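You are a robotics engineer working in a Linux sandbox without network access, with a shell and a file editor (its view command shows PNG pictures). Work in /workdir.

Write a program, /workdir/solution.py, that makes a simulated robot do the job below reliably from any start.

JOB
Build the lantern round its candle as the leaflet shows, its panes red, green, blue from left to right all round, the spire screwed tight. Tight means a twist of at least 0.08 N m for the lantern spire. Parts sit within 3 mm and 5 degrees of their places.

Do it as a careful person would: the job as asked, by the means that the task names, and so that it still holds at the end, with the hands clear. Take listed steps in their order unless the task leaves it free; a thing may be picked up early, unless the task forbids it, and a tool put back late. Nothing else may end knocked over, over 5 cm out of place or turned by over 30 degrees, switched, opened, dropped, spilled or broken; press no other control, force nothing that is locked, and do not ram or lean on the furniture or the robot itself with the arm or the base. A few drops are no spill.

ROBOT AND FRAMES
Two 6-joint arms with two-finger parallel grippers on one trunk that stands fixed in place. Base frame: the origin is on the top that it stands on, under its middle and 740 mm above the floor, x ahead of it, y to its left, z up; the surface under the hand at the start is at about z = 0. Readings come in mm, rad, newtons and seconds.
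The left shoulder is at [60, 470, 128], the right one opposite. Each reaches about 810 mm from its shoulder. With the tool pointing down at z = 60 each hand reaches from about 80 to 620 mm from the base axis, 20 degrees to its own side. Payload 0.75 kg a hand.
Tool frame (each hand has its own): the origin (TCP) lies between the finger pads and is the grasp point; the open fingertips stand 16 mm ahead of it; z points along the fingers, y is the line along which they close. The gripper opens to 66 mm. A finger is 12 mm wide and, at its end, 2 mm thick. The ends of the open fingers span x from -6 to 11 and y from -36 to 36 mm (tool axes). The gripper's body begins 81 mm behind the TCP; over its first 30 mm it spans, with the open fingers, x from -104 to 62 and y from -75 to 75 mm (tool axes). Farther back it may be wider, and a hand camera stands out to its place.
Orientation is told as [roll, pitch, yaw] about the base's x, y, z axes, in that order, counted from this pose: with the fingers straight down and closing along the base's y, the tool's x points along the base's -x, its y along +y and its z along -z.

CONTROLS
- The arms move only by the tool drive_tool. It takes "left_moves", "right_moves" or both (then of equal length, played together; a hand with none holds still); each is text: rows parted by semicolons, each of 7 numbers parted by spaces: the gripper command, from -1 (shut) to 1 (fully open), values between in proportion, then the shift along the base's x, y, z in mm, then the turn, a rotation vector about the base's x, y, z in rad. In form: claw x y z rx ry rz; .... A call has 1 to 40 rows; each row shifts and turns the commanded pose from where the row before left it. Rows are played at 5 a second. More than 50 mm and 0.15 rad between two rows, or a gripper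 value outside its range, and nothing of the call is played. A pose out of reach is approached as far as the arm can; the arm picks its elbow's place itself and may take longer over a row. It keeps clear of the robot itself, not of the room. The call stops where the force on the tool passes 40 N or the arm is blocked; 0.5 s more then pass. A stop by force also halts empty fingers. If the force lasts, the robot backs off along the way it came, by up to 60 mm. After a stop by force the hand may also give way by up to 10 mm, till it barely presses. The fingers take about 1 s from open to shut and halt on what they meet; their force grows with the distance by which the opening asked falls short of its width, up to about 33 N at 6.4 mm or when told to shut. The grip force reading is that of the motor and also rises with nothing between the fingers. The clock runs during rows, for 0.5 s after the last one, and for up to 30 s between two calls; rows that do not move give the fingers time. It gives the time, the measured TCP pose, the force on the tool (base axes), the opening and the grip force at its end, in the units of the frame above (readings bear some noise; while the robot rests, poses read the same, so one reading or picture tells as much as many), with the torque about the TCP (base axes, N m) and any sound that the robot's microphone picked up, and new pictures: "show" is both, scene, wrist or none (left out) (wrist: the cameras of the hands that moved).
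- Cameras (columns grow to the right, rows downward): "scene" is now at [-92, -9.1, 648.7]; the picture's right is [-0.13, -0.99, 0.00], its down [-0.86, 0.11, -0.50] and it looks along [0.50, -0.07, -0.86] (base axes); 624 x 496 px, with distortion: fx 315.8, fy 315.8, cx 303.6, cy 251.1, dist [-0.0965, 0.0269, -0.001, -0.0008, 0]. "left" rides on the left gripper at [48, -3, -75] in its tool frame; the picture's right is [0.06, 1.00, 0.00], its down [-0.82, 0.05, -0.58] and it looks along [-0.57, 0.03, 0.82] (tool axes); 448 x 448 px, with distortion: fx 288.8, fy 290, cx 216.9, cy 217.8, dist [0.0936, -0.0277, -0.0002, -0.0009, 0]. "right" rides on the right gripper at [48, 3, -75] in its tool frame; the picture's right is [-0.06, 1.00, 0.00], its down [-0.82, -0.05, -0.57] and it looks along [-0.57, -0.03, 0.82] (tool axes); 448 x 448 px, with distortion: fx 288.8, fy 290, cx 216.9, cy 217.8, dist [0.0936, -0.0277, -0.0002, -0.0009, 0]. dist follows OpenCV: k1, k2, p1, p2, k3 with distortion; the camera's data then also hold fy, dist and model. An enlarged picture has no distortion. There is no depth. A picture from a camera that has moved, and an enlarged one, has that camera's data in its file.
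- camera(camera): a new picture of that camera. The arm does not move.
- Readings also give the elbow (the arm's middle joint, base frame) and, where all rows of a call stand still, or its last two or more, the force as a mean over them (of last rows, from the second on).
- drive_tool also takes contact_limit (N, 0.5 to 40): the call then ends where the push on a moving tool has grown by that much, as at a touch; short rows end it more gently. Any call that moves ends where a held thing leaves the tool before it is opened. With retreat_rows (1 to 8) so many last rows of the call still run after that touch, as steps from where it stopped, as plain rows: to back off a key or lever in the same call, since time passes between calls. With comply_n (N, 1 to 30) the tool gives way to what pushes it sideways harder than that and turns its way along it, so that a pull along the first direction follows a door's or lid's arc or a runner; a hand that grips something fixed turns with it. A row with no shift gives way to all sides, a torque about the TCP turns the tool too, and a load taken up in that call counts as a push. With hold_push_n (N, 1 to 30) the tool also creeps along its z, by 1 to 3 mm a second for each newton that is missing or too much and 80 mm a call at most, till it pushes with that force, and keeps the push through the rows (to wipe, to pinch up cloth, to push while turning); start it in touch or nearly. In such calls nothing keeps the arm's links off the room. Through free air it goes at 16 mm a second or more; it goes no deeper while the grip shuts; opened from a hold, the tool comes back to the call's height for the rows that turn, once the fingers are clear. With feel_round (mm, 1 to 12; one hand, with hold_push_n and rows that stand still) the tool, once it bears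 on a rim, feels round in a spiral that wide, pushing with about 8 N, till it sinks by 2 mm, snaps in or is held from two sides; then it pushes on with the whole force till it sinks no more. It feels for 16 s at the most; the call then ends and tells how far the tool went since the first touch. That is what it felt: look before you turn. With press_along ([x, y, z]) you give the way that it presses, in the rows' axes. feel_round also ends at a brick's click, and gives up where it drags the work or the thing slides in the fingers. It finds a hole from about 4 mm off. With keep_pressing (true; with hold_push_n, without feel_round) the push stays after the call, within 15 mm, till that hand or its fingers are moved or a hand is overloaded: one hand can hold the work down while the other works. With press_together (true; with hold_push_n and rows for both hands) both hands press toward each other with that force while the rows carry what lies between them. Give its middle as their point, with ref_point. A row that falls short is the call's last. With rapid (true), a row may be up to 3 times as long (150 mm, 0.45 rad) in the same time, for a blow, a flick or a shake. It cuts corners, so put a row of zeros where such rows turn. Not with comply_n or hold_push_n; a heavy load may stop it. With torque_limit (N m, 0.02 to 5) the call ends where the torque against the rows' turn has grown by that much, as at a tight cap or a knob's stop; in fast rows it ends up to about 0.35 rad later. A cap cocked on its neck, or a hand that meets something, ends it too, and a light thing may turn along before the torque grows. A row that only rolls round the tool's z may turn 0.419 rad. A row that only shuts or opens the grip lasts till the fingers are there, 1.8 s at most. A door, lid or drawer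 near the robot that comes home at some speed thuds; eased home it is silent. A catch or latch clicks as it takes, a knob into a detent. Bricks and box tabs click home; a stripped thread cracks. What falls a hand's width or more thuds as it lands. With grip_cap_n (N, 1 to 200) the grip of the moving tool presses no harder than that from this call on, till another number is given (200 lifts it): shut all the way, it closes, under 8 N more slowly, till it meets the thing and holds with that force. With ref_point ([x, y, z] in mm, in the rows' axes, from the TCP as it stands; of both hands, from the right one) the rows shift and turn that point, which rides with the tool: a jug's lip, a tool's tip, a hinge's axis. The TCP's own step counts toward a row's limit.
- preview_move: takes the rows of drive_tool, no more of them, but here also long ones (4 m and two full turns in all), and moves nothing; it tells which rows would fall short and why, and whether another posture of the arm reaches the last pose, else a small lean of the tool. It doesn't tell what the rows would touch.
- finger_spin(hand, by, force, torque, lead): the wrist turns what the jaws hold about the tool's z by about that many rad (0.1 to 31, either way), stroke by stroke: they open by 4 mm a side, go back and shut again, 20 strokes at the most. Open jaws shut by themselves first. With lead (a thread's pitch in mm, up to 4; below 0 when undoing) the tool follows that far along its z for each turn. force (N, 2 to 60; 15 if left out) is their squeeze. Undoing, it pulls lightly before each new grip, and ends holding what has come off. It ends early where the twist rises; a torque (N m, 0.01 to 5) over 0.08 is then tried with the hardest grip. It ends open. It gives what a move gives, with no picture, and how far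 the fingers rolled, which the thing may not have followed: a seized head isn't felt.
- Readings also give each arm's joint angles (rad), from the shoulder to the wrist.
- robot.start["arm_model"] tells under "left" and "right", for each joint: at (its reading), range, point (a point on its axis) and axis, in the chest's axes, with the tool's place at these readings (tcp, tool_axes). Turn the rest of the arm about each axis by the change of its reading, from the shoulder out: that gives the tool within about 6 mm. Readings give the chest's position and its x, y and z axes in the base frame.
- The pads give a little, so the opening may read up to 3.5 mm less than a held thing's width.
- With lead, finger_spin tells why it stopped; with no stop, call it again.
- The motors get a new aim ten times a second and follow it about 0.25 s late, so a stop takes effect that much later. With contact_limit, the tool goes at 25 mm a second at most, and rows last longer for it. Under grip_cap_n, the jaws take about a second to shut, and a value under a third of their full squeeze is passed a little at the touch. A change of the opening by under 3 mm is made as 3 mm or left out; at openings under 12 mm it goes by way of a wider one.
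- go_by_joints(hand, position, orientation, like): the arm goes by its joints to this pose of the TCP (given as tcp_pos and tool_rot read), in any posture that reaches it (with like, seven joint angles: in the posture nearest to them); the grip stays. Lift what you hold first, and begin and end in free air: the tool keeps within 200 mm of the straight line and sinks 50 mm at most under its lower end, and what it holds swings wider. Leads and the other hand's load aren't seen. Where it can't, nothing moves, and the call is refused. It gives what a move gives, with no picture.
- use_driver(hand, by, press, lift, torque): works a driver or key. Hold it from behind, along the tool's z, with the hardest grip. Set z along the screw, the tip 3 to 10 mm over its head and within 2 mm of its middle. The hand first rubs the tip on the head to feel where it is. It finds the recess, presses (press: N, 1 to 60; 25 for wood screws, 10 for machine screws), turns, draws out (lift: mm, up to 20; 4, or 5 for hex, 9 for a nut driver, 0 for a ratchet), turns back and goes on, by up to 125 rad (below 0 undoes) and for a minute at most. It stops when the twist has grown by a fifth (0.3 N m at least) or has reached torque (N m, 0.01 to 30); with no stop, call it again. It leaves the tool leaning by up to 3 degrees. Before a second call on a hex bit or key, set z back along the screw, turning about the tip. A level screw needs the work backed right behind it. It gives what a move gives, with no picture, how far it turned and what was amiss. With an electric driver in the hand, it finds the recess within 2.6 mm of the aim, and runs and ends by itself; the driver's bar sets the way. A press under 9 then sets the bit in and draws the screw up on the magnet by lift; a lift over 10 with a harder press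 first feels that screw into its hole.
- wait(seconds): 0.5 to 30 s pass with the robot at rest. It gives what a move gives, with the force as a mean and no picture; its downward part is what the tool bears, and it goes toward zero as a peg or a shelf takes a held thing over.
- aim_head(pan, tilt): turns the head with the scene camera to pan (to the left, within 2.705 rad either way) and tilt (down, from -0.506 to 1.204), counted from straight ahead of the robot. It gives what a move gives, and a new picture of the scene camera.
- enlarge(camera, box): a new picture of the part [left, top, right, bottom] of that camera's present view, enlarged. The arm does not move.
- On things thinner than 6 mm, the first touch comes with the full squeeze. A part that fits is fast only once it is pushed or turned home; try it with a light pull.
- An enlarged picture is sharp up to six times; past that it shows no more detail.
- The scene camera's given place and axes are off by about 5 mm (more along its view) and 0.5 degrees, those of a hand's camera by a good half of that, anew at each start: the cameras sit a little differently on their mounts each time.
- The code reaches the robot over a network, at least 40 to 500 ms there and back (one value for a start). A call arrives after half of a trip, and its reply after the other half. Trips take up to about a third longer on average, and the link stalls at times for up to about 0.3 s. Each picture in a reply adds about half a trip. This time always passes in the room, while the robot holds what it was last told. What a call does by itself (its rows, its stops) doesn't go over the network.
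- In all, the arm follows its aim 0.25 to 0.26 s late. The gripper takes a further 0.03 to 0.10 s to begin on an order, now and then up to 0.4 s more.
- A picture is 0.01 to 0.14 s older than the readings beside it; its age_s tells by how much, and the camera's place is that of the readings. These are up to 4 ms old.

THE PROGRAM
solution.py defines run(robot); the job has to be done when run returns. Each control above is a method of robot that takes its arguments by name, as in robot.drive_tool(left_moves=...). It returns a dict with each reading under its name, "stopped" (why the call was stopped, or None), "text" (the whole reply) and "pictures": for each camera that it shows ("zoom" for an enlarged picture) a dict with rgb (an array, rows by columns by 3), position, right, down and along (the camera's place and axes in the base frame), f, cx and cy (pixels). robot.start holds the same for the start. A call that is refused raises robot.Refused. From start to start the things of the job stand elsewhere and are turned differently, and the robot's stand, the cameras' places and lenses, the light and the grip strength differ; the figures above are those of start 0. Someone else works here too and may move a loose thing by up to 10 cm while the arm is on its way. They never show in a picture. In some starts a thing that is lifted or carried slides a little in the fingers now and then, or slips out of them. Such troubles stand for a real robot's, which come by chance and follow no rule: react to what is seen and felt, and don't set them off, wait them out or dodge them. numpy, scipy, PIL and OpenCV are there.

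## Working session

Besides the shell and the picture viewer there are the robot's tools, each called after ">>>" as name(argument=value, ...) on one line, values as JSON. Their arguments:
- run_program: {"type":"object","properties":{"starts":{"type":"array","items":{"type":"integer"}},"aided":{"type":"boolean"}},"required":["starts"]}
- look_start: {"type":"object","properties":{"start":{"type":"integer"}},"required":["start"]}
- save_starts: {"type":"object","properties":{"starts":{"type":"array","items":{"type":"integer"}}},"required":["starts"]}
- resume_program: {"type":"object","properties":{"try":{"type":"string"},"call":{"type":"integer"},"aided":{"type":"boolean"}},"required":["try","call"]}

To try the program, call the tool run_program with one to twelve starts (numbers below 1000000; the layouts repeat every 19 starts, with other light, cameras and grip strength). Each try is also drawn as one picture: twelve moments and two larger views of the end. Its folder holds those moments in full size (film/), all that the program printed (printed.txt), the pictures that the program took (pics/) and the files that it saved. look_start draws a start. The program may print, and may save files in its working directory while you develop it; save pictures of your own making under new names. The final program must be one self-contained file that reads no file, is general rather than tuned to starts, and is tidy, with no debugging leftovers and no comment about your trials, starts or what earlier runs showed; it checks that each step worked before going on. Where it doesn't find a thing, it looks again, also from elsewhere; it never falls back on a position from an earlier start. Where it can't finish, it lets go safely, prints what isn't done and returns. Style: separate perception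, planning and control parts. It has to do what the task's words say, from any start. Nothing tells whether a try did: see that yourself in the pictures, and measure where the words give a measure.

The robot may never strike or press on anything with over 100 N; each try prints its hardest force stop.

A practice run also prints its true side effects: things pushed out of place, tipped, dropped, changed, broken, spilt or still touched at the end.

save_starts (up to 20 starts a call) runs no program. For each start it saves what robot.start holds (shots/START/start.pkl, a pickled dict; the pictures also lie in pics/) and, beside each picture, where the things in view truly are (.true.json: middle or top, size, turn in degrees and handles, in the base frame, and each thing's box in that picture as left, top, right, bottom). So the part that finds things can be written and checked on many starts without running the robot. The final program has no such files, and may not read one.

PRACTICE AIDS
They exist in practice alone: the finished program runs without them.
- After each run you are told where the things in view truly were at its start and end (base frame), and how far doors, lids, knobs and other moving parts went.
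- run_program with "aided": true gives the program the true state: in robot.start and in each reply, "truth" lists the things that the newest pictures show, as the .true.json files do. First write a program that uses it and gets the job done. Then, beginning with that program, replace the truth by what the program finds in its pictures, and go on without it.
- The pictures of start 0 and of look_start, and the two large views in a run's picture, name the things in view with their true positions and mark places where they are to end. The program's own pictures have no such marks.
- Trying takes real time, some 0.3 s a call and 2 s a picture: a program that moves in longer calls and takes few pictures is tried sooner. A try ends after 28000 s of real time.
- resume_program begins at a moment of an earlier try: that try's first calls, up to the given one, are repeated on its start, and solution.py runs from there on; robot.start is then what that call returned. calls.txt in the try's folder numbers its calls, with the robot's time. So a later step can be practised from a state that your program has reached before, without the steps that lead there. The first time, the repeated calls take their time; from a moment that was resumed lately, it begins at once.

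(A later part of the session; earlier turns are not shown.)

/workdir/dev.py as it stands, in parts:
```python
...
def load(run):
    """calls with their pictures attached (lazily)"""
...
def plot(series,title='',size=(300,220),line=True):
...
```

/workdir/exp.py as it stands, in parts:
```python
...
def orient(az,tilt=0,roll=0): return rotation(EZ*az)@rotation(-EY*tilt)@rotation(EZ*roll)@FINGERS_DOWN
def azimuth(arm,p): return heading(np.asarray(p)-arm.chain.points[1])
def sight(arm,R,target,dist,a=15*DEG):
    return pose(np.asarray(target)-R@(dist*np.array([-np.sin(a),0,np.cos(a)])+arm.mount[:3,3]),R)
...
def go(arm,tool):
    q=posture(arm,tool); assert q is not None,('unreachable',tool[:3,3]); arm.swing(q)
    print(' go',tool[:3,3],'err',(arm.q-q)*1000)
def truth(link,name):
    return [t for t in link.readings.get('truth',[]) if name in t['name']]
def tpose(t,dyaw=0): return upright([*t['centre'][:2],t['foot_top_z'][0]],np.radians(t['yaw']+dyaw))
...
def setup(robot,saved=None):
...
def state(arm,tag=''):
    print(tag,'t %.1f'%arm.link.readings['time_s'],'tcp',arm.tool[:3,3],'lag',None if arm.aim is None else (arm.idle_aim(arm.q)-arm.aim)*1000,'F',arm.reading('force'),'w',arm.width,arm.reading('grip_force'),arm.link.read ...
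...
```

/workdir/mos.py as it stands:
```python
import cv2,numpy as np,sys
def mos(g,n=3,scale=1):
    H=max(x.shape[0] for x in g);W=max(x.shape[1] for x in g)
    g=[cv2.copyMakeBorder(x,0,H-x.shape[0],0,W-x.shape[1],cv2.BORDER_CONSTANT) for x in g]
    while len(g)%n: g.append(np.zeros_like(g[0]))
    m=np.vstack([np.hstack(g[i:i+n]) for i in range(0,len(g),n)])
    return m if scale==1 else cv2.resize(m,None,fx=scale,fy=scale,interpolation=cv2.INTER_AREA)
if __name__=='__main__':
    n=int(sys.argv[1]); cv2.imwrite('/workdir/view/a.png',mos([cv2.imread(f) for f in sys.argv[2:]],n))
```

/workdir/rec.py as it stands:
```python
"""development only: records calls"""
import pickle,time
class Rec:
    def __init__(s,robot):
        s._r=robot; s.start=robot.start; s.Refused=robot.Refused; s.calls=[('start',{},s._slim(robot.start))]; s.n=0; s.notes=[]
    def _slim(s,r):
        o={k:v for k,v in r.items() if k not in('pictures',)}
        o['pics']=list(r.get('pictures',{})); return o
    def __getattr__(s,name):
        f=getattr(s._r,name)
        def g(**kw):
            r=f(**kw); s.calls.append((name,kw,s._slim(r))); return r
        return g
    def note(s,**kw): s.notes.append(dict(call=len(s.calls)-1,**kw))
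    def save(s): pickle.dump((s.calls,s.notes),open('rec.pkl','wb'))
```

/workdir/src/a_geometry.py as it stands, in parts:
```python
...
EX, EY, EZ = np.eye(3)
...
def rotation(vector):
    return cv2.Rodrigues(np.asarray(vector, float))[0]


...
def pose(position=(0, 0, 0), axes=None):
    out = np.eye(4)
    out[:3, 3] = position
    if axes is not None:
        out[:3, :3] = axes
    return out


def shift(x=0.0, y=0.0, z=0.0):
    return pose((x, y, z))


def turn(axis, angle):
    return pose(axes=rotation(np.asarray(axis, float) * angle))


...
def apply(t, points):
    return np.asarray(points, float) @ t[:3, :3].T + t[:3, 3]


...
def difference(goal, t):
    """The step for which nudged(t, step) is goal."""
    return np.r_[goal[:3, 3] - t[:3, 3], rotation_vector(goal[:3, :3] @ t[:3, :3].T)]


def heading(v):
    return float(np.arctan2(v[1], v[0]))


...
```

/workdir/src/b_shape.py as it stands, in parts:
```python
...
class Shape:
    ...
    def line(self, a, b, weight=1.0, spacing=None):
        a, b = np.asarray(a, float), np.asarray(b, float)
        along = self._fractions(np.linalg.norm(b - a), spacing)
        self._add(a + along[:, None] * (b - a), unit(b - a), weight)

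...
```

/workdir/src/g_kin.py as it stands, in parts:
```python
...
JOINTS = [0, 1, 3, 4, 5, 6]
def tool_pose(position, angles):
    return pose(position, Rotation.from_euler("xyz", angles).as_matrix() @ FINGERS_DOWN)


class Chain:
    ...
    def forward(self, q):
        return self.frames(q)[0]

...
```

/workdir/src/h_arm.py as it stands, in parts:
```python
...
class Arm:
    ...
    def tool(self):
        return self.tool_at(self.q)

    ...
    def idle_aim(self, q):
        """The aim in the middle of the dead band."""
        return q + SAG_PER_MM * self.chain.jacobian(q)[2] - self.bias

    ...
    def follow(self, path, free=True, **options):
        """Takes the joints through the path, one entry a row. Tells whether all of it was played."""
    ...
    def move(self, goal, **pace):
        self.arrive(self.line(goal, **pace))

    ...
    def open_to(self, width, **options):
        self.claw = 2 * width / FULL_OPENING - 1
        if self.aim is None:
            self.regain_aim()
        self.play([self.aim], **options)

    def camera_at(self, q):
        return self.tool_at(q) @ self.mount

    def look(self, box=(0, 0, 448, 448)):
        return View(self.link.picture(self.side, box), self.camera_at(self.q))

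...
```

>>> resume_program(try="008_start0", call=48, aided=true)

```text
start 0: the program ran to its end; ended at 118 s after 15 calls; force stops 0; side effects: none; picture: runs/010_start0/film.png
truly, at the start (base frame, mm): lantern foot middle [207.0, 67.0, 17.0], turned -107.0 degrees; candle stub middle [135.0, -138.0, 30.0], turned -128.0 degrees; lantern post middle [204.0, 327.0, 66.0], turned 15.0 degrees; lantern post middle [219.0, 269.0, 66.0], turned 15.0 degrees; lantern post middle [234.0, 211.0, 66.0], turned 15.0 degrees; lantern post middle [262.0, 343.0, 66.0], turned 15.0 degrees; lantern post middle [277.0, 285.0, 66.0], turned 15.0 degrees; lantern post middle [292.0, 227.0, 66.0], turned 15.0 degrees; red pane middle [219.0, -301.0, 57.0], turned -124.0 degrees; green pane middle [231.0, -408.0, 57.0], turned -124.0 degrees; blue pane middle [264.0, -233.0, 57.0], turned -124.0 degrees; red pane middle [322.0, -271.0, 57.0], turned -124.0 degrees; green pane middle [173.0, -369.0, 57.0], turned -124.0 degrees; blue pane middle [277.0, -340.0, 57.0], turned -124.0 degrees; lantern roof middle [499.0, -228.0, 40.0], turned 82.0 degrees; lantern spire middle [79.0, 208.0, 14.0], turned -166.0 degrees
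truly, at the end (base frame, mm): lantern foot middle [199.0, 4.0, 17.0], turned -99.0 degrees; candle stub middle [135.0, -138.0, 30.0], turned -128.0 degrees; lantern post middle [203.0, 327.0, 66.0], turned 15.0 degrees; lantern post middle [219.0, 269.0, 66.0], turned 15.0 degrees; lantern post middle [220.0, -52.0, 73.0], turned 51.0 degrees; lantern post middle [277.0, 285.0, 66.0], turned 15.0 degrees; lantern post middle [292.0, 227.0, 66.0], turned 15.0 degrees; red pane middle [219.0, -301.0, 57.0], turned -124.0 degrees; green pane middle [231.0, -408.0, 57.0], turned -124.0 degrees; blue pane middle [264.0, -233.0, 57.0], turned -124.0 degrees; red pane middle [322.0, -271.0, 57.0], turned -124.0 degrees; green pane middle [173.0, -369.0, 57.0], turned -124.0 degrees; blue pane middle [277.0, -340.0, 57.0], turned -124.0 degrees; lantern roof middle [499.0, -228.0, 40.0], turned 82.0 degrees; lantern spire middle [79.0, 208.0, 14.0], turned -166.0 degrees; pane block middle [247.0, -320.0, 14.0], turned -124.0 degrees
held 0.7526881720430108 [-3.2   1.04  0.85 -0.74 -1.29  1.24]
0 [257.18  -6.76  17.  ] [np.float64(-2.65), np.float64(-0.57), np.float64(1.51)]
1 [236.54  49.57  17.  ] [np.float64(-1.61), np.float64(0.46), np.float64(2.57)]
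2 [177.43  59.86  17.  ] [np.float64(-0.46), np.float64(1.62), np.float64(-2.53)]
3 [138.96  13.82  17.  ] [np.float64(0.68), np.float64(2.8), np.float64(-1.38)]
4 [159.61 -42.52  17.  ] [np.float64(1.72), np.float64(-2.45), np.float64(-0.37)]
5 [218.72 -52.81  17.  ] [np.float64(2.67), np.float64(-1.51), np.float64(0.57)]
 go [219.38 -53.24 144.86] err [-0.66 -5.96 10.55  2.91 -1.96 -2.42]
sup 0.7258064516129032 0.9698275862068966 post-seat [-3.03  1.73 38.75  0.04  0.11 -0.09] foot [199.93   3.17   1.88] 0.052174028495229285
at 22 [ 0.77 -1.39 23.63 -0.35 -0.01 -0.  ]
sup 0.7311827956989247 0.961047683008731 post-seat [ 1.14 -1.55 24.57 -0.58 -0.22  0.04] foot [199.56   3.34   1.45] 0.08642985426785624
at 18 [ 0.95 -0.06 16.26 -0.12 -0.13  0.07]
at 12 [ 1.7  -2.46 12.65 -0.56 -0.27  0.1 ]
 t 108.9 tcp [222.89 -55.47 117.97] lag [-0.79 -1.25 -4.88 -1.56 -6.93  0.65] F [ 3.2 -8.3  1.8] w 14.4 33.3 None
at 6 [ 2.01 -3.45  9.04 -0.72 -0.32  0.12]
 t 110.8 tcp [223.12 -56.21 114.37] lag [ -0.79   0.29 -15.8   -1.52  -0.6    1.24] F [ 3.1 -7.   1.7] w 14.4 33.1 None
at 0 [ 2.31 -2.53 -0.01 -0.52 -0.38  0.17]
 t 112.9 tcp [223.34 -55.6  105.32] lag [-0.79  0.08 -5.2  -3.5  -7.96  1.81] F [ 3.1 -8.8  2. ] w 14.4 32.8 None
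at -3 [ 3.26 -1.9  -1.61 -0.53 -0.38  0.  ]
 t 114.5 tcp [224.29 -54.96 103.73] lag [-2.79 -1.81 -6.39 -8.08 -7.38  2.13] F [  4.9 -11.1   7.2] w 14.4 32.8 None
post-seat [ 1.03 -0.42 -0.73  0.19  0.9  -0.28]
 t 115.8 tcp [222.43 -54.08 101.65] lag [-0.79 -1.75  0.66 -6.08 -7.38  2.13] F [ 1. -3.  0.] w 30.4 0.1 None
post-seat [-0.19  0.28  0.04  0.11  0.15 -0.02] 0.872093023255814 0.9662485065710872
[([220.0, -52.0, 73.0], 51.0, 0)]
STASH cal after call 15
```

View /workdir/runs/010_start0/ov.png

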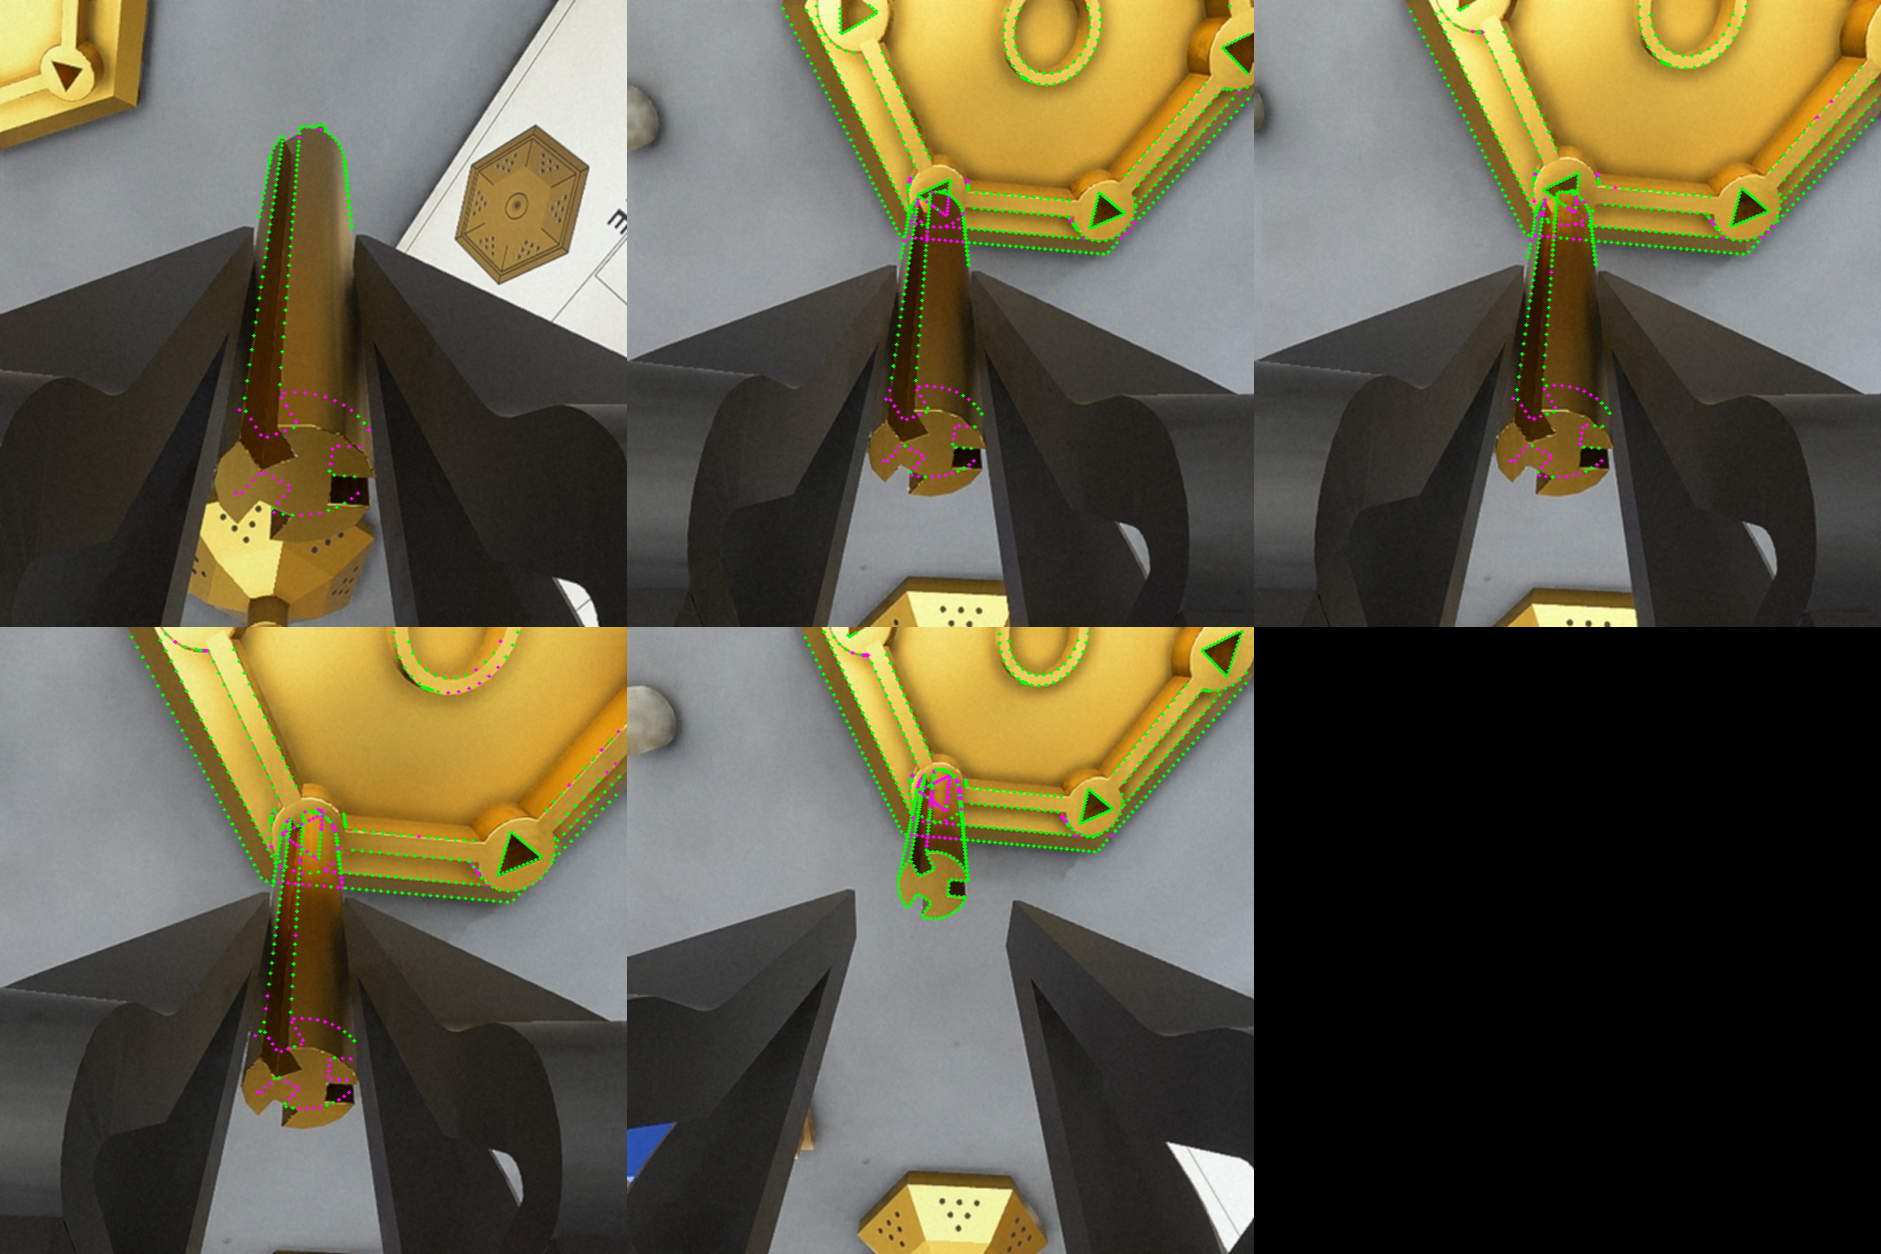

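```bash
cd /workdir
cat > solution.py <<'E'
import sys; sys.path[:0]=['/workdir','/workdir/src']
from exp import *
def run(robot):
    robot,link,arms,S=setup(robot,'/workdir/runs/007_start0/cal.pkl'); L,R=arms['left'],arms['right']
    def shot(arm,k,box=(0,0,448,448),**kw): arm.look(box); robot.note(k=k,cam=arm.camera_at(arm.q),L=L.tool,R=R.tool,**kw)
    try:
        t=[t for t in S['T']['pane'] if t['centre'][1]==-233][0]; P=tpose(t)
        G=P@shift(z=94-35)@turn(EZ,np.pi)@pose(axes=FINGERS_DOWN)@shift(x=-2)
        go(R,shift(z=160)@G); shot(R,'rack'); R.open_to(26); R.move(shift(z=65)@G); shot(R,'top',(90,40,350,300))
        R.move(G); state(R,'at pane'); R.open_to(0); state(R,'shut')
        R.follow(R.line(shift(z=30)@G,fastest=6),free=False); state(R,'lifted'); shot(R,'lifted')
        R.move(shift(z=130)@G)
        tip=np.array([310,-20,150.])
        go(R,pose(tip,orient(70*DEG,20*DEG,90*DEG))@shift(-2,0,-59)); shot(R,'air',(90,20,350,280))
        go(L,sight(L,orient(azimuth(L,tip),55*DEG),tip+(0,0,15),170,a=12*DEG))
        shot(L,'side',(110,0,330,220))
        go(R,pose(tip,orient(70*DEG,20*DEG,20*DEG))@shift(-2,0,-59)); shot(L,'side',(140,40,300,200))
        go(R,shift(z=130)@G); R.move(shift(z=30)@G); R.move(shift(z=18)@G); R.follow(R.line(G,fastest=3),free=False); state(R,'back'); R.open_to(26); R.move(shift(z=160)@G)
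        P=tpose(S['T']['roof'][0],90); az=azimuth(R,P[:3,3])
        G=pose(P[:3,3]+(0,0,70),orient(az))@shift(x=-2)
        R.open_to(50); go(R,shift(z=110)@G); shot(R,'roof'); R.move(G); state(R,'at roof'); R.open_to(0); state(R,'shut')
        R.follow(R.line(shift(z=110)@G),free=False); state(R,'lifted'); shot(R,'roof held')
        tip=np.array([310,-60,220.])
        go(R,pose(tip,orient(70*DEG,60*DEG))@shift(-2,0,-70)); state(R); shot(L,'under')
        print([(t['centre'],t['yaw'],t['tilt']) for t in truth(link,'roof')],R.tool[:3,3])
        go(L,sight(L,orient(azimuth(L,tip),75*DEG),tip,220,a=15*DEG)); shot(L,'under')
        go(R,pose(tip,orient(70*DEG,80*DEG))@shift(-2,0,-70)); state(R); shot(L,'under',(70,0,370,300))
        print([(t['centre'],t['yaw'],t['tilt']) for t in truth(link,'roof')],R.tool[:3,3])
    finally: robot.save()
E
```

```text
(no output)
```

>>> resume_program(try="007_start0", call=36, aided=true)

```text
start 0: the program ran to its end; ended at 142 s after 35 calls; force stops 0; side effects: fanous roof is still touched; picture: runs/011_start0/film.png
truly, at the start (base frame, mm): lantern foot middle [207.0, 67.0, 17.0], turned -107.0 degrees; candle stub middle [135.0, -138.0, 30.0], turned -128.0 degrees; lantern post middle [204.0, 327.0, 66.0], turned 15.0 degrees; lantern post middle [219.0, 269.0, 66.0], turned 15.0 degrees; lantern post middle [234.0, 211.0, 66.0], turned 15.0 degrees; lantern post middle [262.0, 343.0, 66.0], turned 15.0 degrees; lantern post middle [277.0, 285.0, 66.0], turned 15.0 degrees; lantern post middle [292.0, 227.0, 66.0], turned 15.0 degrees; red pane middle [219.0, -301.0, 57.0], turned -124.0 degrees; green pane middle [231.0, -408.0, 57.0], turned -124.0 degrees; blue pane middle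 [264.0, -233.0, 57.0], turned -124.0 degrees; red pane middle [322.0, -271.0, 57.0], turned -124.0 degrees; green pane middle [173.0, -369.0, 57.0], turned -124.0 degrees; blue pane middle [277.0, -340.0, 57.0], turned -124.0 degrees; lantern roof middle [499.0, -228.0, 40.0], turned 82.0 degrees; lantern spire middle [79.0, 208.0, 14.0], turned -166.0 degrees
truly, at the end (base frame, mm): lantern foot middle [199.0, 4.0, 17.0], turned -99.0 degrees; candle stub middle [135.0, -138.0, 30.0], turned -128.0 degrees; lantern post middle [204.0, 327.0, 66.0], turned 15.0 degrees; lantern post middle [219.0, 269.0, 66.0], turned 15.0 degrees; lantern post middle [234.0, 211.0, 66.0], turned 15.0 degrees; lantern post middle [262.0, 343.0, 66.0], turned 15.0 degrees; lantern post middle [277.0, 285.0, 66.0], turned 15.0 degrees; lantern post middle [292.0, 227.0, 66.0], turned 15.0 degrees; red pane middle [217.0, -299.0, 57.0], turned -124.0 degrees; green pane middle [229.0, -406.0, 57.0], turned -123.0 degrees; blue pane middle [264.0, -229.0, 57.0], turned -123.0 degrees; red pane middle [321.0, -270.0, 57.0], turned -124.0 degrees; green pane middle [171.0, -367.0, 57.0], turned -124.0 degrees; blue pane middle [275.0, -338.0, 57.0], turned -124.0 degrees; lantern roof middle [297.0, -94.0, 223.0], turned 153.0 degrees; lantern spire middle [79.0, 208.0, 14.0], turned -166.0 degrees
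 go [ 265.12 -231.34  229.  ] err [-1.96  8.8  10.7   0.92 -4.8  -1.54]
at pane t 91.5 tcp [ 263.93 -230.39   67.96] lag [  7.04 -14.2   -6.43  -9.04   4.05   6.29] F [0.3 0.9 1.9] w 26.0 0.1 None
shut t 92.5 tcp [ 263.61 -230.96   66.94] lag [  5.04 -14.18  -2.41  -6.04   0.05   3.29] F [1.  0.3 6.1] w 1.8 33.2 None
lifted t 94.5 tcp [ 265.45 -231.52   99.34] lag [ 2.59 16.51  4.25 -2.09 -1.22 -1.49] F [ 0.2  0.1 -4.8] w 1.8 32.9 None
 go [301.22 -38.28 205.44] err [  3.14   2.37 -10.11  -3.59   5.11   2.13]
 go [282.44  39.21 226.56] err [  1.19 -11.88  -2.42  -5.35   4.24   5.2 ]
 go [303.06 -37.07 206.08] err [ 0.4  -2.82  0.39 -2.65  1.81  4.58]
 go [ 265.12 -231.34  199.  ] err [ 3.04 -1.64 -0.79 -6.08  4.14  0.45]
back t 117.7 tcp [ 268.91 -228.63   83.81] lag [ -3.96 -47.52 -22.34  -3.66  19.41  -5.46] F [-4.1 -5.5 35. ] w 1.8 32.8 None
 go [ 500.75 -227.03  180.  ] err [-3.78 -2.13  2.87 -1.17  1.95 -5.84]
at roof t 128.5 tcp [ 500.43 -226.77   71.36] lag [ -0.78 -18.31  -1.91  -1.19  -0.63  -0.57] F [1.8 0.8 2. ] w 49.8 0.1 None
shut t 129.7 tcp [ 499.97 -227.24   69.2 ] lag [ -0.78 -16.28   2.12  -2.19  -3.63   1.43] F [-2.8 -2.1  3.5] w 25.0 33.4 None
lifted t 132.2 tcp [ 500.92 -225.14  170.75] lag [ 1.22 -0.27 11.28  0.26 -9.96  2.89] F [-7.2 -2.9 -5. ] w 25.0 32.7 None
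 go [ 289.61 -116.03  256.73] err [ 0.39  0.95 -8.46  1.01  7.26 -3.87]
 t 136.4 tcp [ 289.22 -114.65  259.53] lag [ -1.77  15.64 -10.43  -3.97   7.26   4.4 ] F [5.4 3.2 0.3] w 25.0 33.5 None
[([297.0, -89.0, 240.0], 141.0, 60)] [ 289.22 -114.65  259.53]
 go [255.57  60.95 246.62] err [ 1.91 -7.56  0.04 -5.74 -4.23  7.57]
 go [ 286.54 -124.45  234.12] err [-2.4   3.06 -3.03 -2.78 -4.54 -2.14]
 t 141.4 tcp [ 288.32 -124.61  233.32] lag [  0.56 -13.44  -8.42  -6.09  -6.73   4.86] F [0.5 1.2 1.8] w 25.0 32.6 None
[([297.0, -94.0, 223.0], 153.0, 79)] [ 288.32 -124.61  233.32]
```

```bash
cd /workdir; python3 mos.py 4 runs/011_start0/pics/*zoom.png
```

```text
(no output)
```

View /workdir/view/a.png

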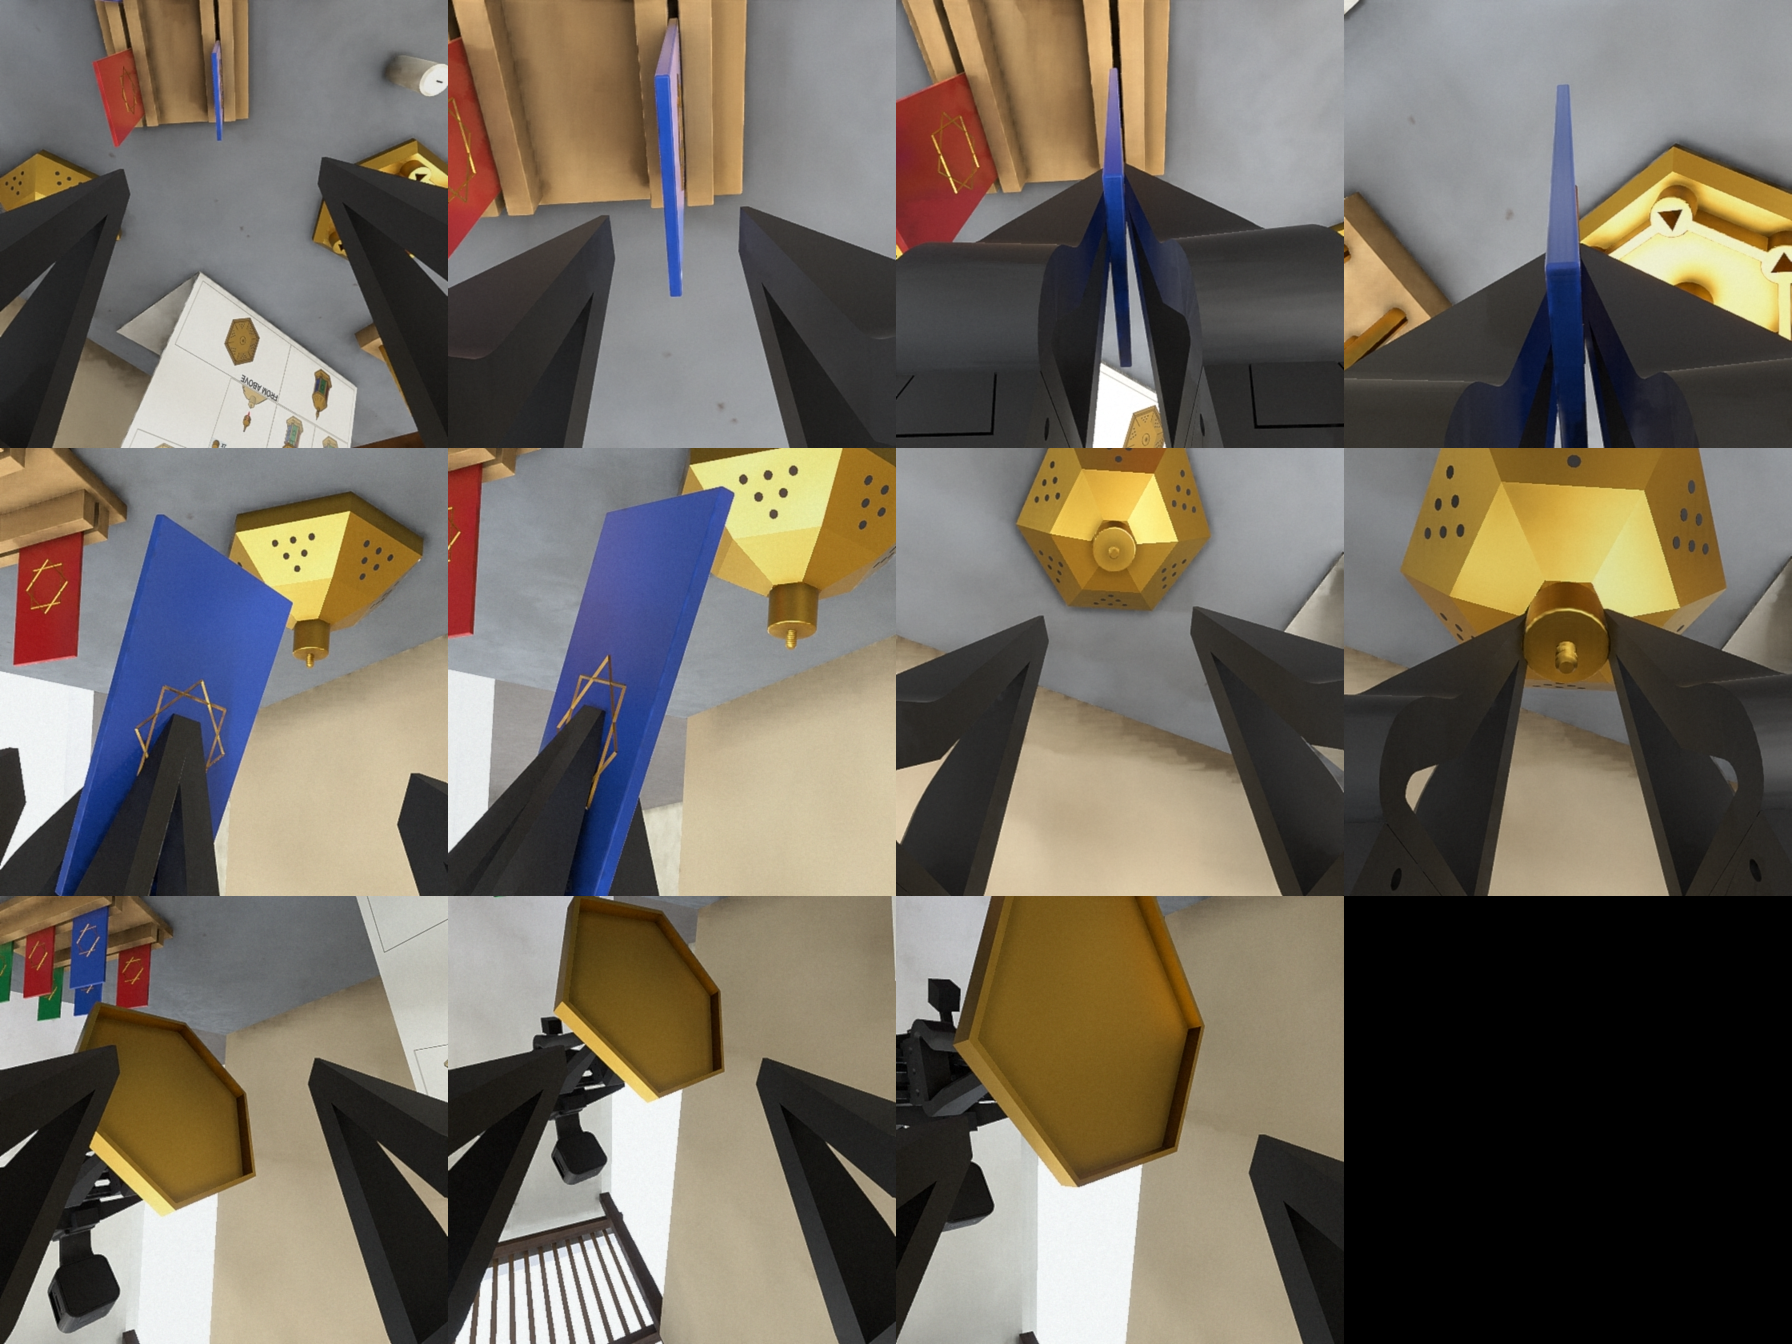

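```bash
cd /workdir
python3 - <<'E'
from dev import *
from g_kin import *
calls,notes=load(6)
N=[n for n in notes if n['kind']=='fine']
Q=np.array([np.array(calls[n['call']][2]['left_joint angles'])[JOINTS] for n in N]); A=np.array([n['q'] for n in N])
ims=[plot([(None,(A[:,j]-A[0,j])*1e3),(None,(Q[:,j]-A[0,j])*1e3)],f'j{j}',(420,260)) for j in range(6)]
cv2.imwrite('view/a.png',mos(ims,3))
for k in('wind1','wind3','wind8'):
    N=[n for n in notes if n['kind']==k]
    E=np.array([np.array(calls[n['call']][2]['left_joint angles'])[JOINTS]-n['q'] for n in N])*1e3
    print(k,E.mean(0),E.std(0,ddof=1))
E
```

```text
wind1 [ 4.86  0.91 16.31  4.28  4.27  5.77] [2.5  3.62 3.78 1.93 3.7  3.09]
wind3 [ 2.68  1.02 16.37  3.4   4.21  1.69] [1.93 4.08 5.04 2.09 3.56 1.9 ]
wind8 [ 1.88  2.37 15.4   4.31  3.09  4.52] [1.14 1.81 2.67 2.48 2.76 2.18]
```

View /workdir/view/a.png

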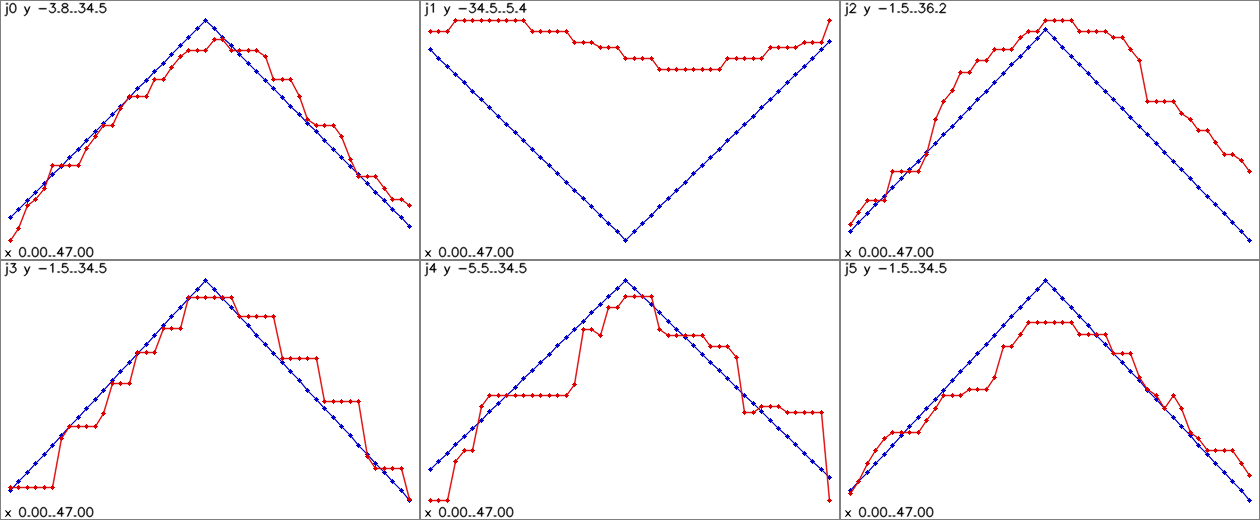

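```bash
cd /workdir; cat > solution.py <<'E'
import sys; sys.path[:0]=['/workdir','/workdir/src']
from exp import *
def run(robot):
    robot,link,arms,S=setup(robot,'/workdir/runs/007_start0/cal.pkl'); L,R=arms['left'],arms['right']
    rng=np.random.default_rng(0)
    try:
        G=pose((200,-30,190),orient(70*DEG,0,30*DEG)); go(R,shift(z=30)@G); R.move(G)
        I=np.eye(6)
        def play(aims,k,**kw): R.play(aims); robot.note(k=k,aim=R.aim.copy(),idle=R.idle_aim(R.q),**kw)
        c=R.idle_aim(R.q)
        for i in range(10): play([c,c],'zero')
        for i in range(16):
            s=(1,-1)[i%2]; play([c+I[1]*s*0.018,c+I[1]*s*0.026,c+I[1]*s*0.034],'j1')
        for j in(0,2,3,4):
            for s in(1,-1):
                c=R.idle_aim(R.q); play([c],'centre',j=j)
                for a in range(4,26,2):
                    play([c+I[j]*s*a*1e-3,c],'pulse',j=j,a=s*a)
        for j in(0,2,3,4):
            c=R.idle_aim(R.q); play([c],'centre',j=j)
            for a in list(range(1,16))+list(range(14,-16,-1)):
                play([c+I[j]*a*1e-3],'ramp',j=j,a=a)
    finally: robot.save()
E
```

```text
(no output)
```

>>> resume_program(try="007_start0", call=36)

```text
start 0: the program ran to its end; ended at 370 s after 308 calls; force stops 0; side effects: none; picture: runs/012_start0/film.png
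truly, at the start (base frame, mm): lantern foot middle [207.0, 67.0, 17.0], turned -107.0 degrees; candle stub middle [135.0, -138.0, 30.0], turned -128.0 degrees; lantern post middle [204.0, 327.0, 66.0], turned 15.0 degrees; lantern post middle [219.0, 269.0, 66.0], turned 15.0 degrees; lantern post middle [234.0, 211.0, 66.0], turned 15.0 degrees; lantern post middle [262.0, 343.0, 66.0], turned 15.0 degrees; lantern post middle [277.0, 285.0, 66.0], turned 15.0 degrees; lantern post middle [292.0, 227.0, 66.0], turned 15.0 degrees; red pane middle [219.0, -301.0, 57.0], turned -124.0 degrees; green pane middle [231.0, -408.0, 57.0], turned -124.0 degrees; blue pane middle [264.0, -233.0, 57.0], turned -124.0 degrees; red pane middle [322.0, -271.0, 57.0], turned -124.0 degrees; green pane middle [173.0, -369.0, 57.0], turned -124.0 degrees; blue pane middle [277.0, -340.0, 57.0], turned -124.0 degrees; lantern roof middle [499.0, -228.0, 40.0], turned 82.0 degrees; lantern spire middle [79.0, 208.0, 14.0], turned -166.0 degrees
truly, at the end (base frame, mm): lantern foot middle [199.0, 4.0, 17.0], turned -99.0 degrees; candle stub middle [135.0, -138.0, 30.0], turned -128.0 degrees; lantern post middle [204.0, 327.0, 66.0], turned 15.0 degrees; lantern post middle [219.0, 269.0, 66.0], turned 15.0 degrees; lantern post middle [234.0, 211.0, 66.0], turned 15.0 degrees; lantern post middle [262.0, 343.0, 66.0], turned 15.0 degrees; lantern post middle [277.0, 285.0, 66.0], turned 15.0 degrees; lantern post middle [292.0, 227.0, 66.0], turned 15.0 degrees; red pane middle [219.0, -301.0, 57.0], turned -124.0 degrees; green pane middle [231.0, -408.0, 57.0], turned -124.0 degrees; blue pane middle [264.0, -233.0, 57.0], turned -124.0 degrees; red pane middle [322.0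, -271.0, 57.0], turned -124.0 degrees; green pane middle [173.0, -369.0, 57.0], turned -124.0 degrees; blue pane middle [277.0, -340.0, 57.0], turned -124.0 degrees; lantern roof middle [499.0, -228.0, 40.0], turned 82.0 degrees; lantern spire middle [79.0, 208.0, 14.0], turned -166.0 degrees
 go [200. -30. 220.] err [  3.12   2.6    8.15  -5.79 -11.96   0.53]
```

```bash
cd /workdir; python3 - <<'E'
from dev import *
from g_kin import *
calls,notes=load(12)
Q=np.array([np.array(calls[n['call']][2]['right_joint angles'])[JOINTS] for n in notes]); A=np.array([n['aim'] for n in notes])
ims=[plot([(None,(A[:,j]-A[0,j])*1e3),(None,(Q[:,j]-Q[0,j])*1e3)],f'j{j}',(1800,200)) for j in range(6)]
cv2.imwrite('view/a.png',mos(ims,1))
print([(i,n['k'],n.get('j')) for i,n in enumerate(notes) if n['k']=='centre'])
print(np.diff([c[2]['time_s'] for c in calls[5:40]]))
E
```

```text
[(26, 'centre', 0), (38, 'centre', 0), (50, 'centre', 2), (62, 'centre', 2), (74, 'centre', 3), (86, 'centre', 3), (98, 'centre', 4), (110, 'centre', 4), (122, 'centre', 0), (168, 'centre', 2), (214, 'centre', 3), (260, 'centre', 4)]
[1.  1.1 1.  1.1 1.  1.  1.1 1.2 1.2 1.2 1.3 1.2 1.4 1.2 1.3 1.2 1.3 1.2 1.2 1.2 1.3 1.2 1.2 0.9 1.  1.1 1.  1.  1.1 1.  1.  1.  1.  1.1]
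```

View /workdir/view/a.png

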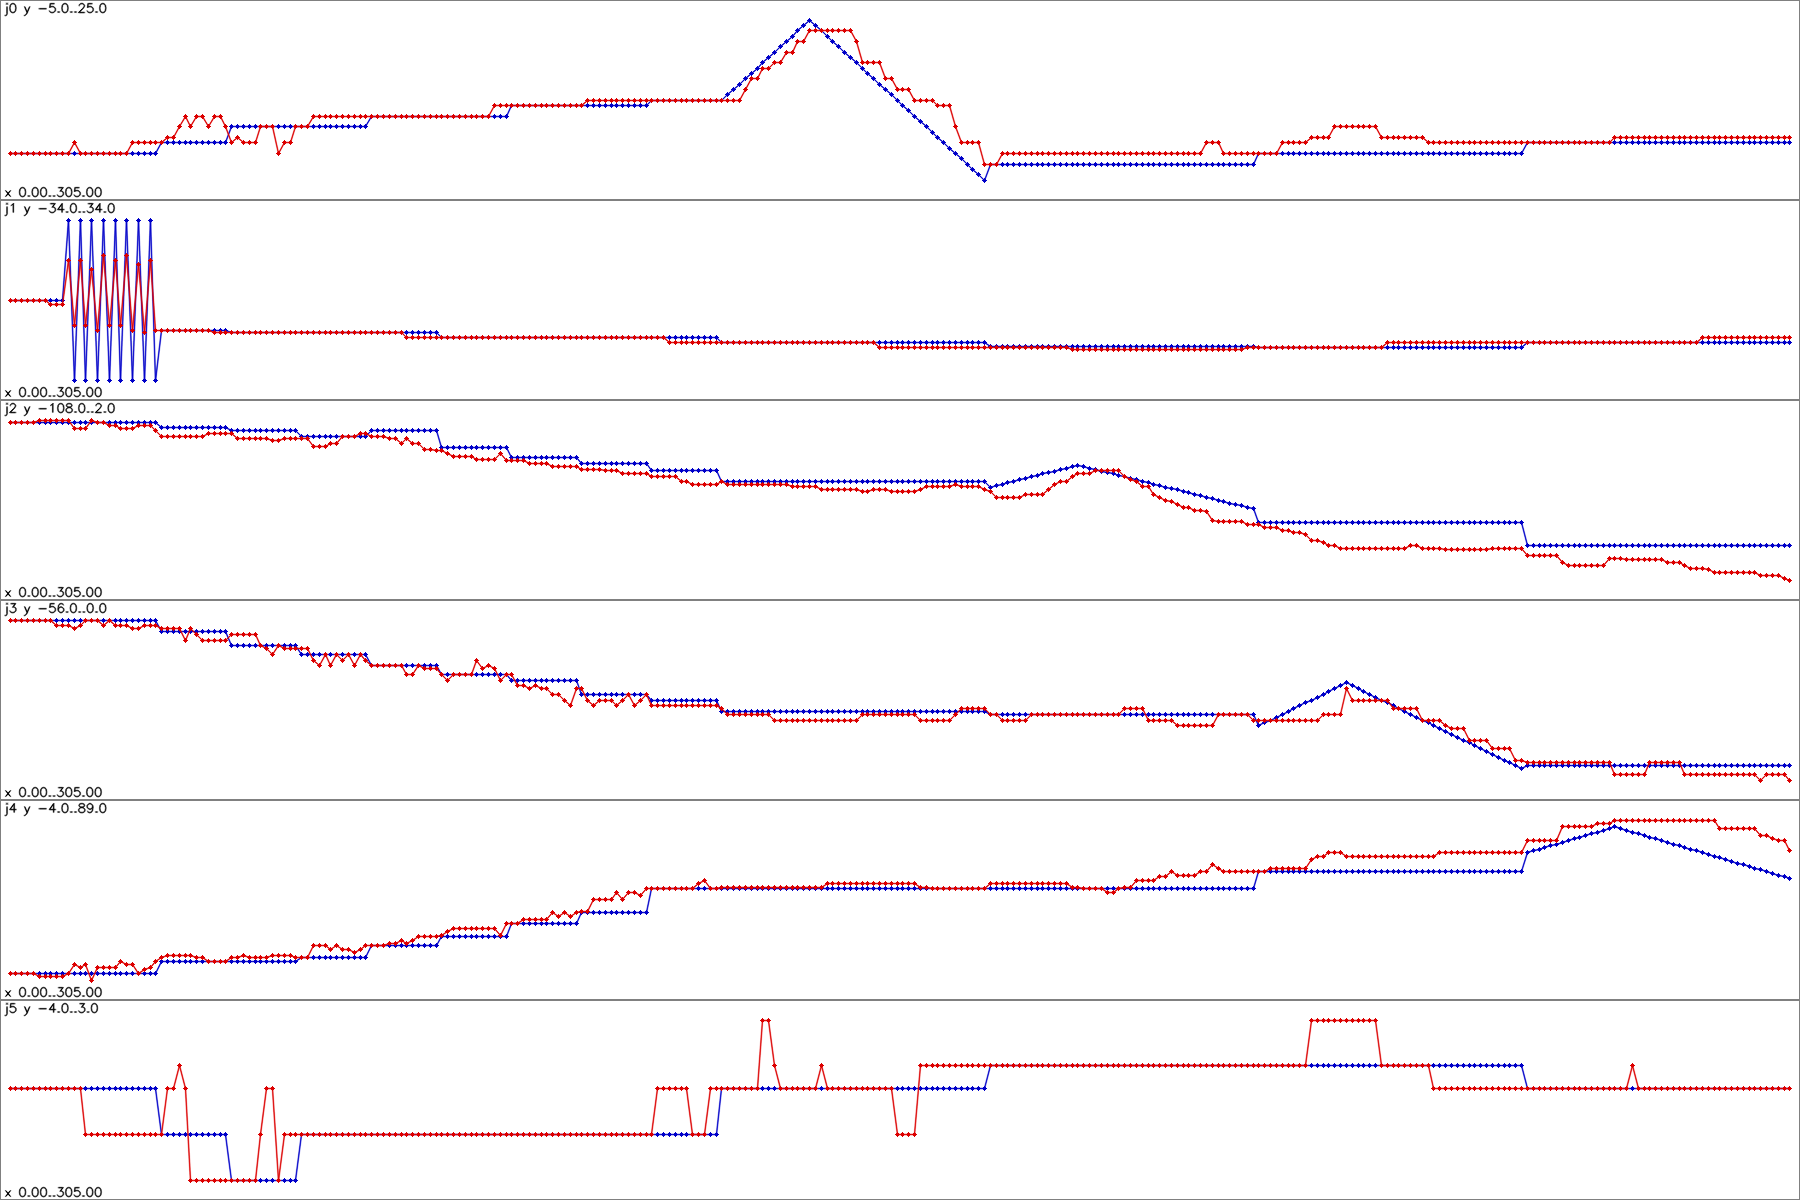

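```bash
cd /workdir; python3 - <<'E'
from dev import *
from g_kin import *
calls,notes=load(12)
S=pickle.load(open('runs/007_start0/cal.pkl','rb')); ch=S['arms']['right']['chain']
T=[tool_pose(calls[n['call']][2]['right_tcp_pos'],calls[n['call']][2]['right_tool_rot']) for n in notes]
A=[ch.forward(n['aim']) for n in notes]
az=heading(T[0][:3,3]-ch.points[1]); B=rotation(EZ*az)
tip=np.array([apply(t,(0,0,60)) for t in T])@B; at=np.array([apply(t,(0,0,60)) for t in A])@B
rot=np.array([difference(t,a)[3:] for t,a in zip(T,A)])@B*1e3
ims=[plot([(None,at[:,j]-at[0,j]),(None,tip[:,j]-tip[0,j])],['radial','tang','z'][j],(1800,260)) for j in range(3)]
ims.append(plot([(None,rot[:,j]) for j in range(3)],'rot err',(1800,260)))
cv2.imwrite('view/a.png',mos(ims,1))
print(np.array(calls[notes[0]['call']][2]['right_joint angles']))
print(tip[:27]-tip[0])
E
```

```text
[ 1.25  0.37  0.    1.21  0.05  1.57 -0.49]
[[ 0.    0.    0.  ]
 [-0.03  0.1  -0.1 ]
 [-0.15  0.16 -0.2 ]
 [-0.18  0.26 -0.2 ]
 [-0.22  0.35 -0.3 ]
 [-0.22  0.35 -0.3 ]
 [-0.35  0.39 -0.3 ]
 [-0.45  0.37 -0.3 ]
 [-0.48  0.46 -0.3 ]
 [-0.48  0.46 -0.3 ]
 [-0.86  0.25 -8.79]
 [-1.01  0.38  5.1 ]
 [-1.07  0.34 -7.89]
 [-0.69  0.04  5.2 ]
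 [-0.23  0.13 -7.39]
 [-1.22  0.4   5.5 ]
 [-1.41 -0.4  -9.38]
 [-1.18  0.22  5.01]
 [-0.91  0.22 -7.99]
 [-1.45  0.02  5.39]
 [-1.27 -0.06 -7.99]
 [-1.1  -0.29  6.29]
 [-0.23  0.06 -7.  ]
 [-0.24  0.97  6.6 ]
 [-0.74  0.64 -7.79]
 [-0.97  0.63  6.9 ]
 [-0.85  0.33  7.99]]
```

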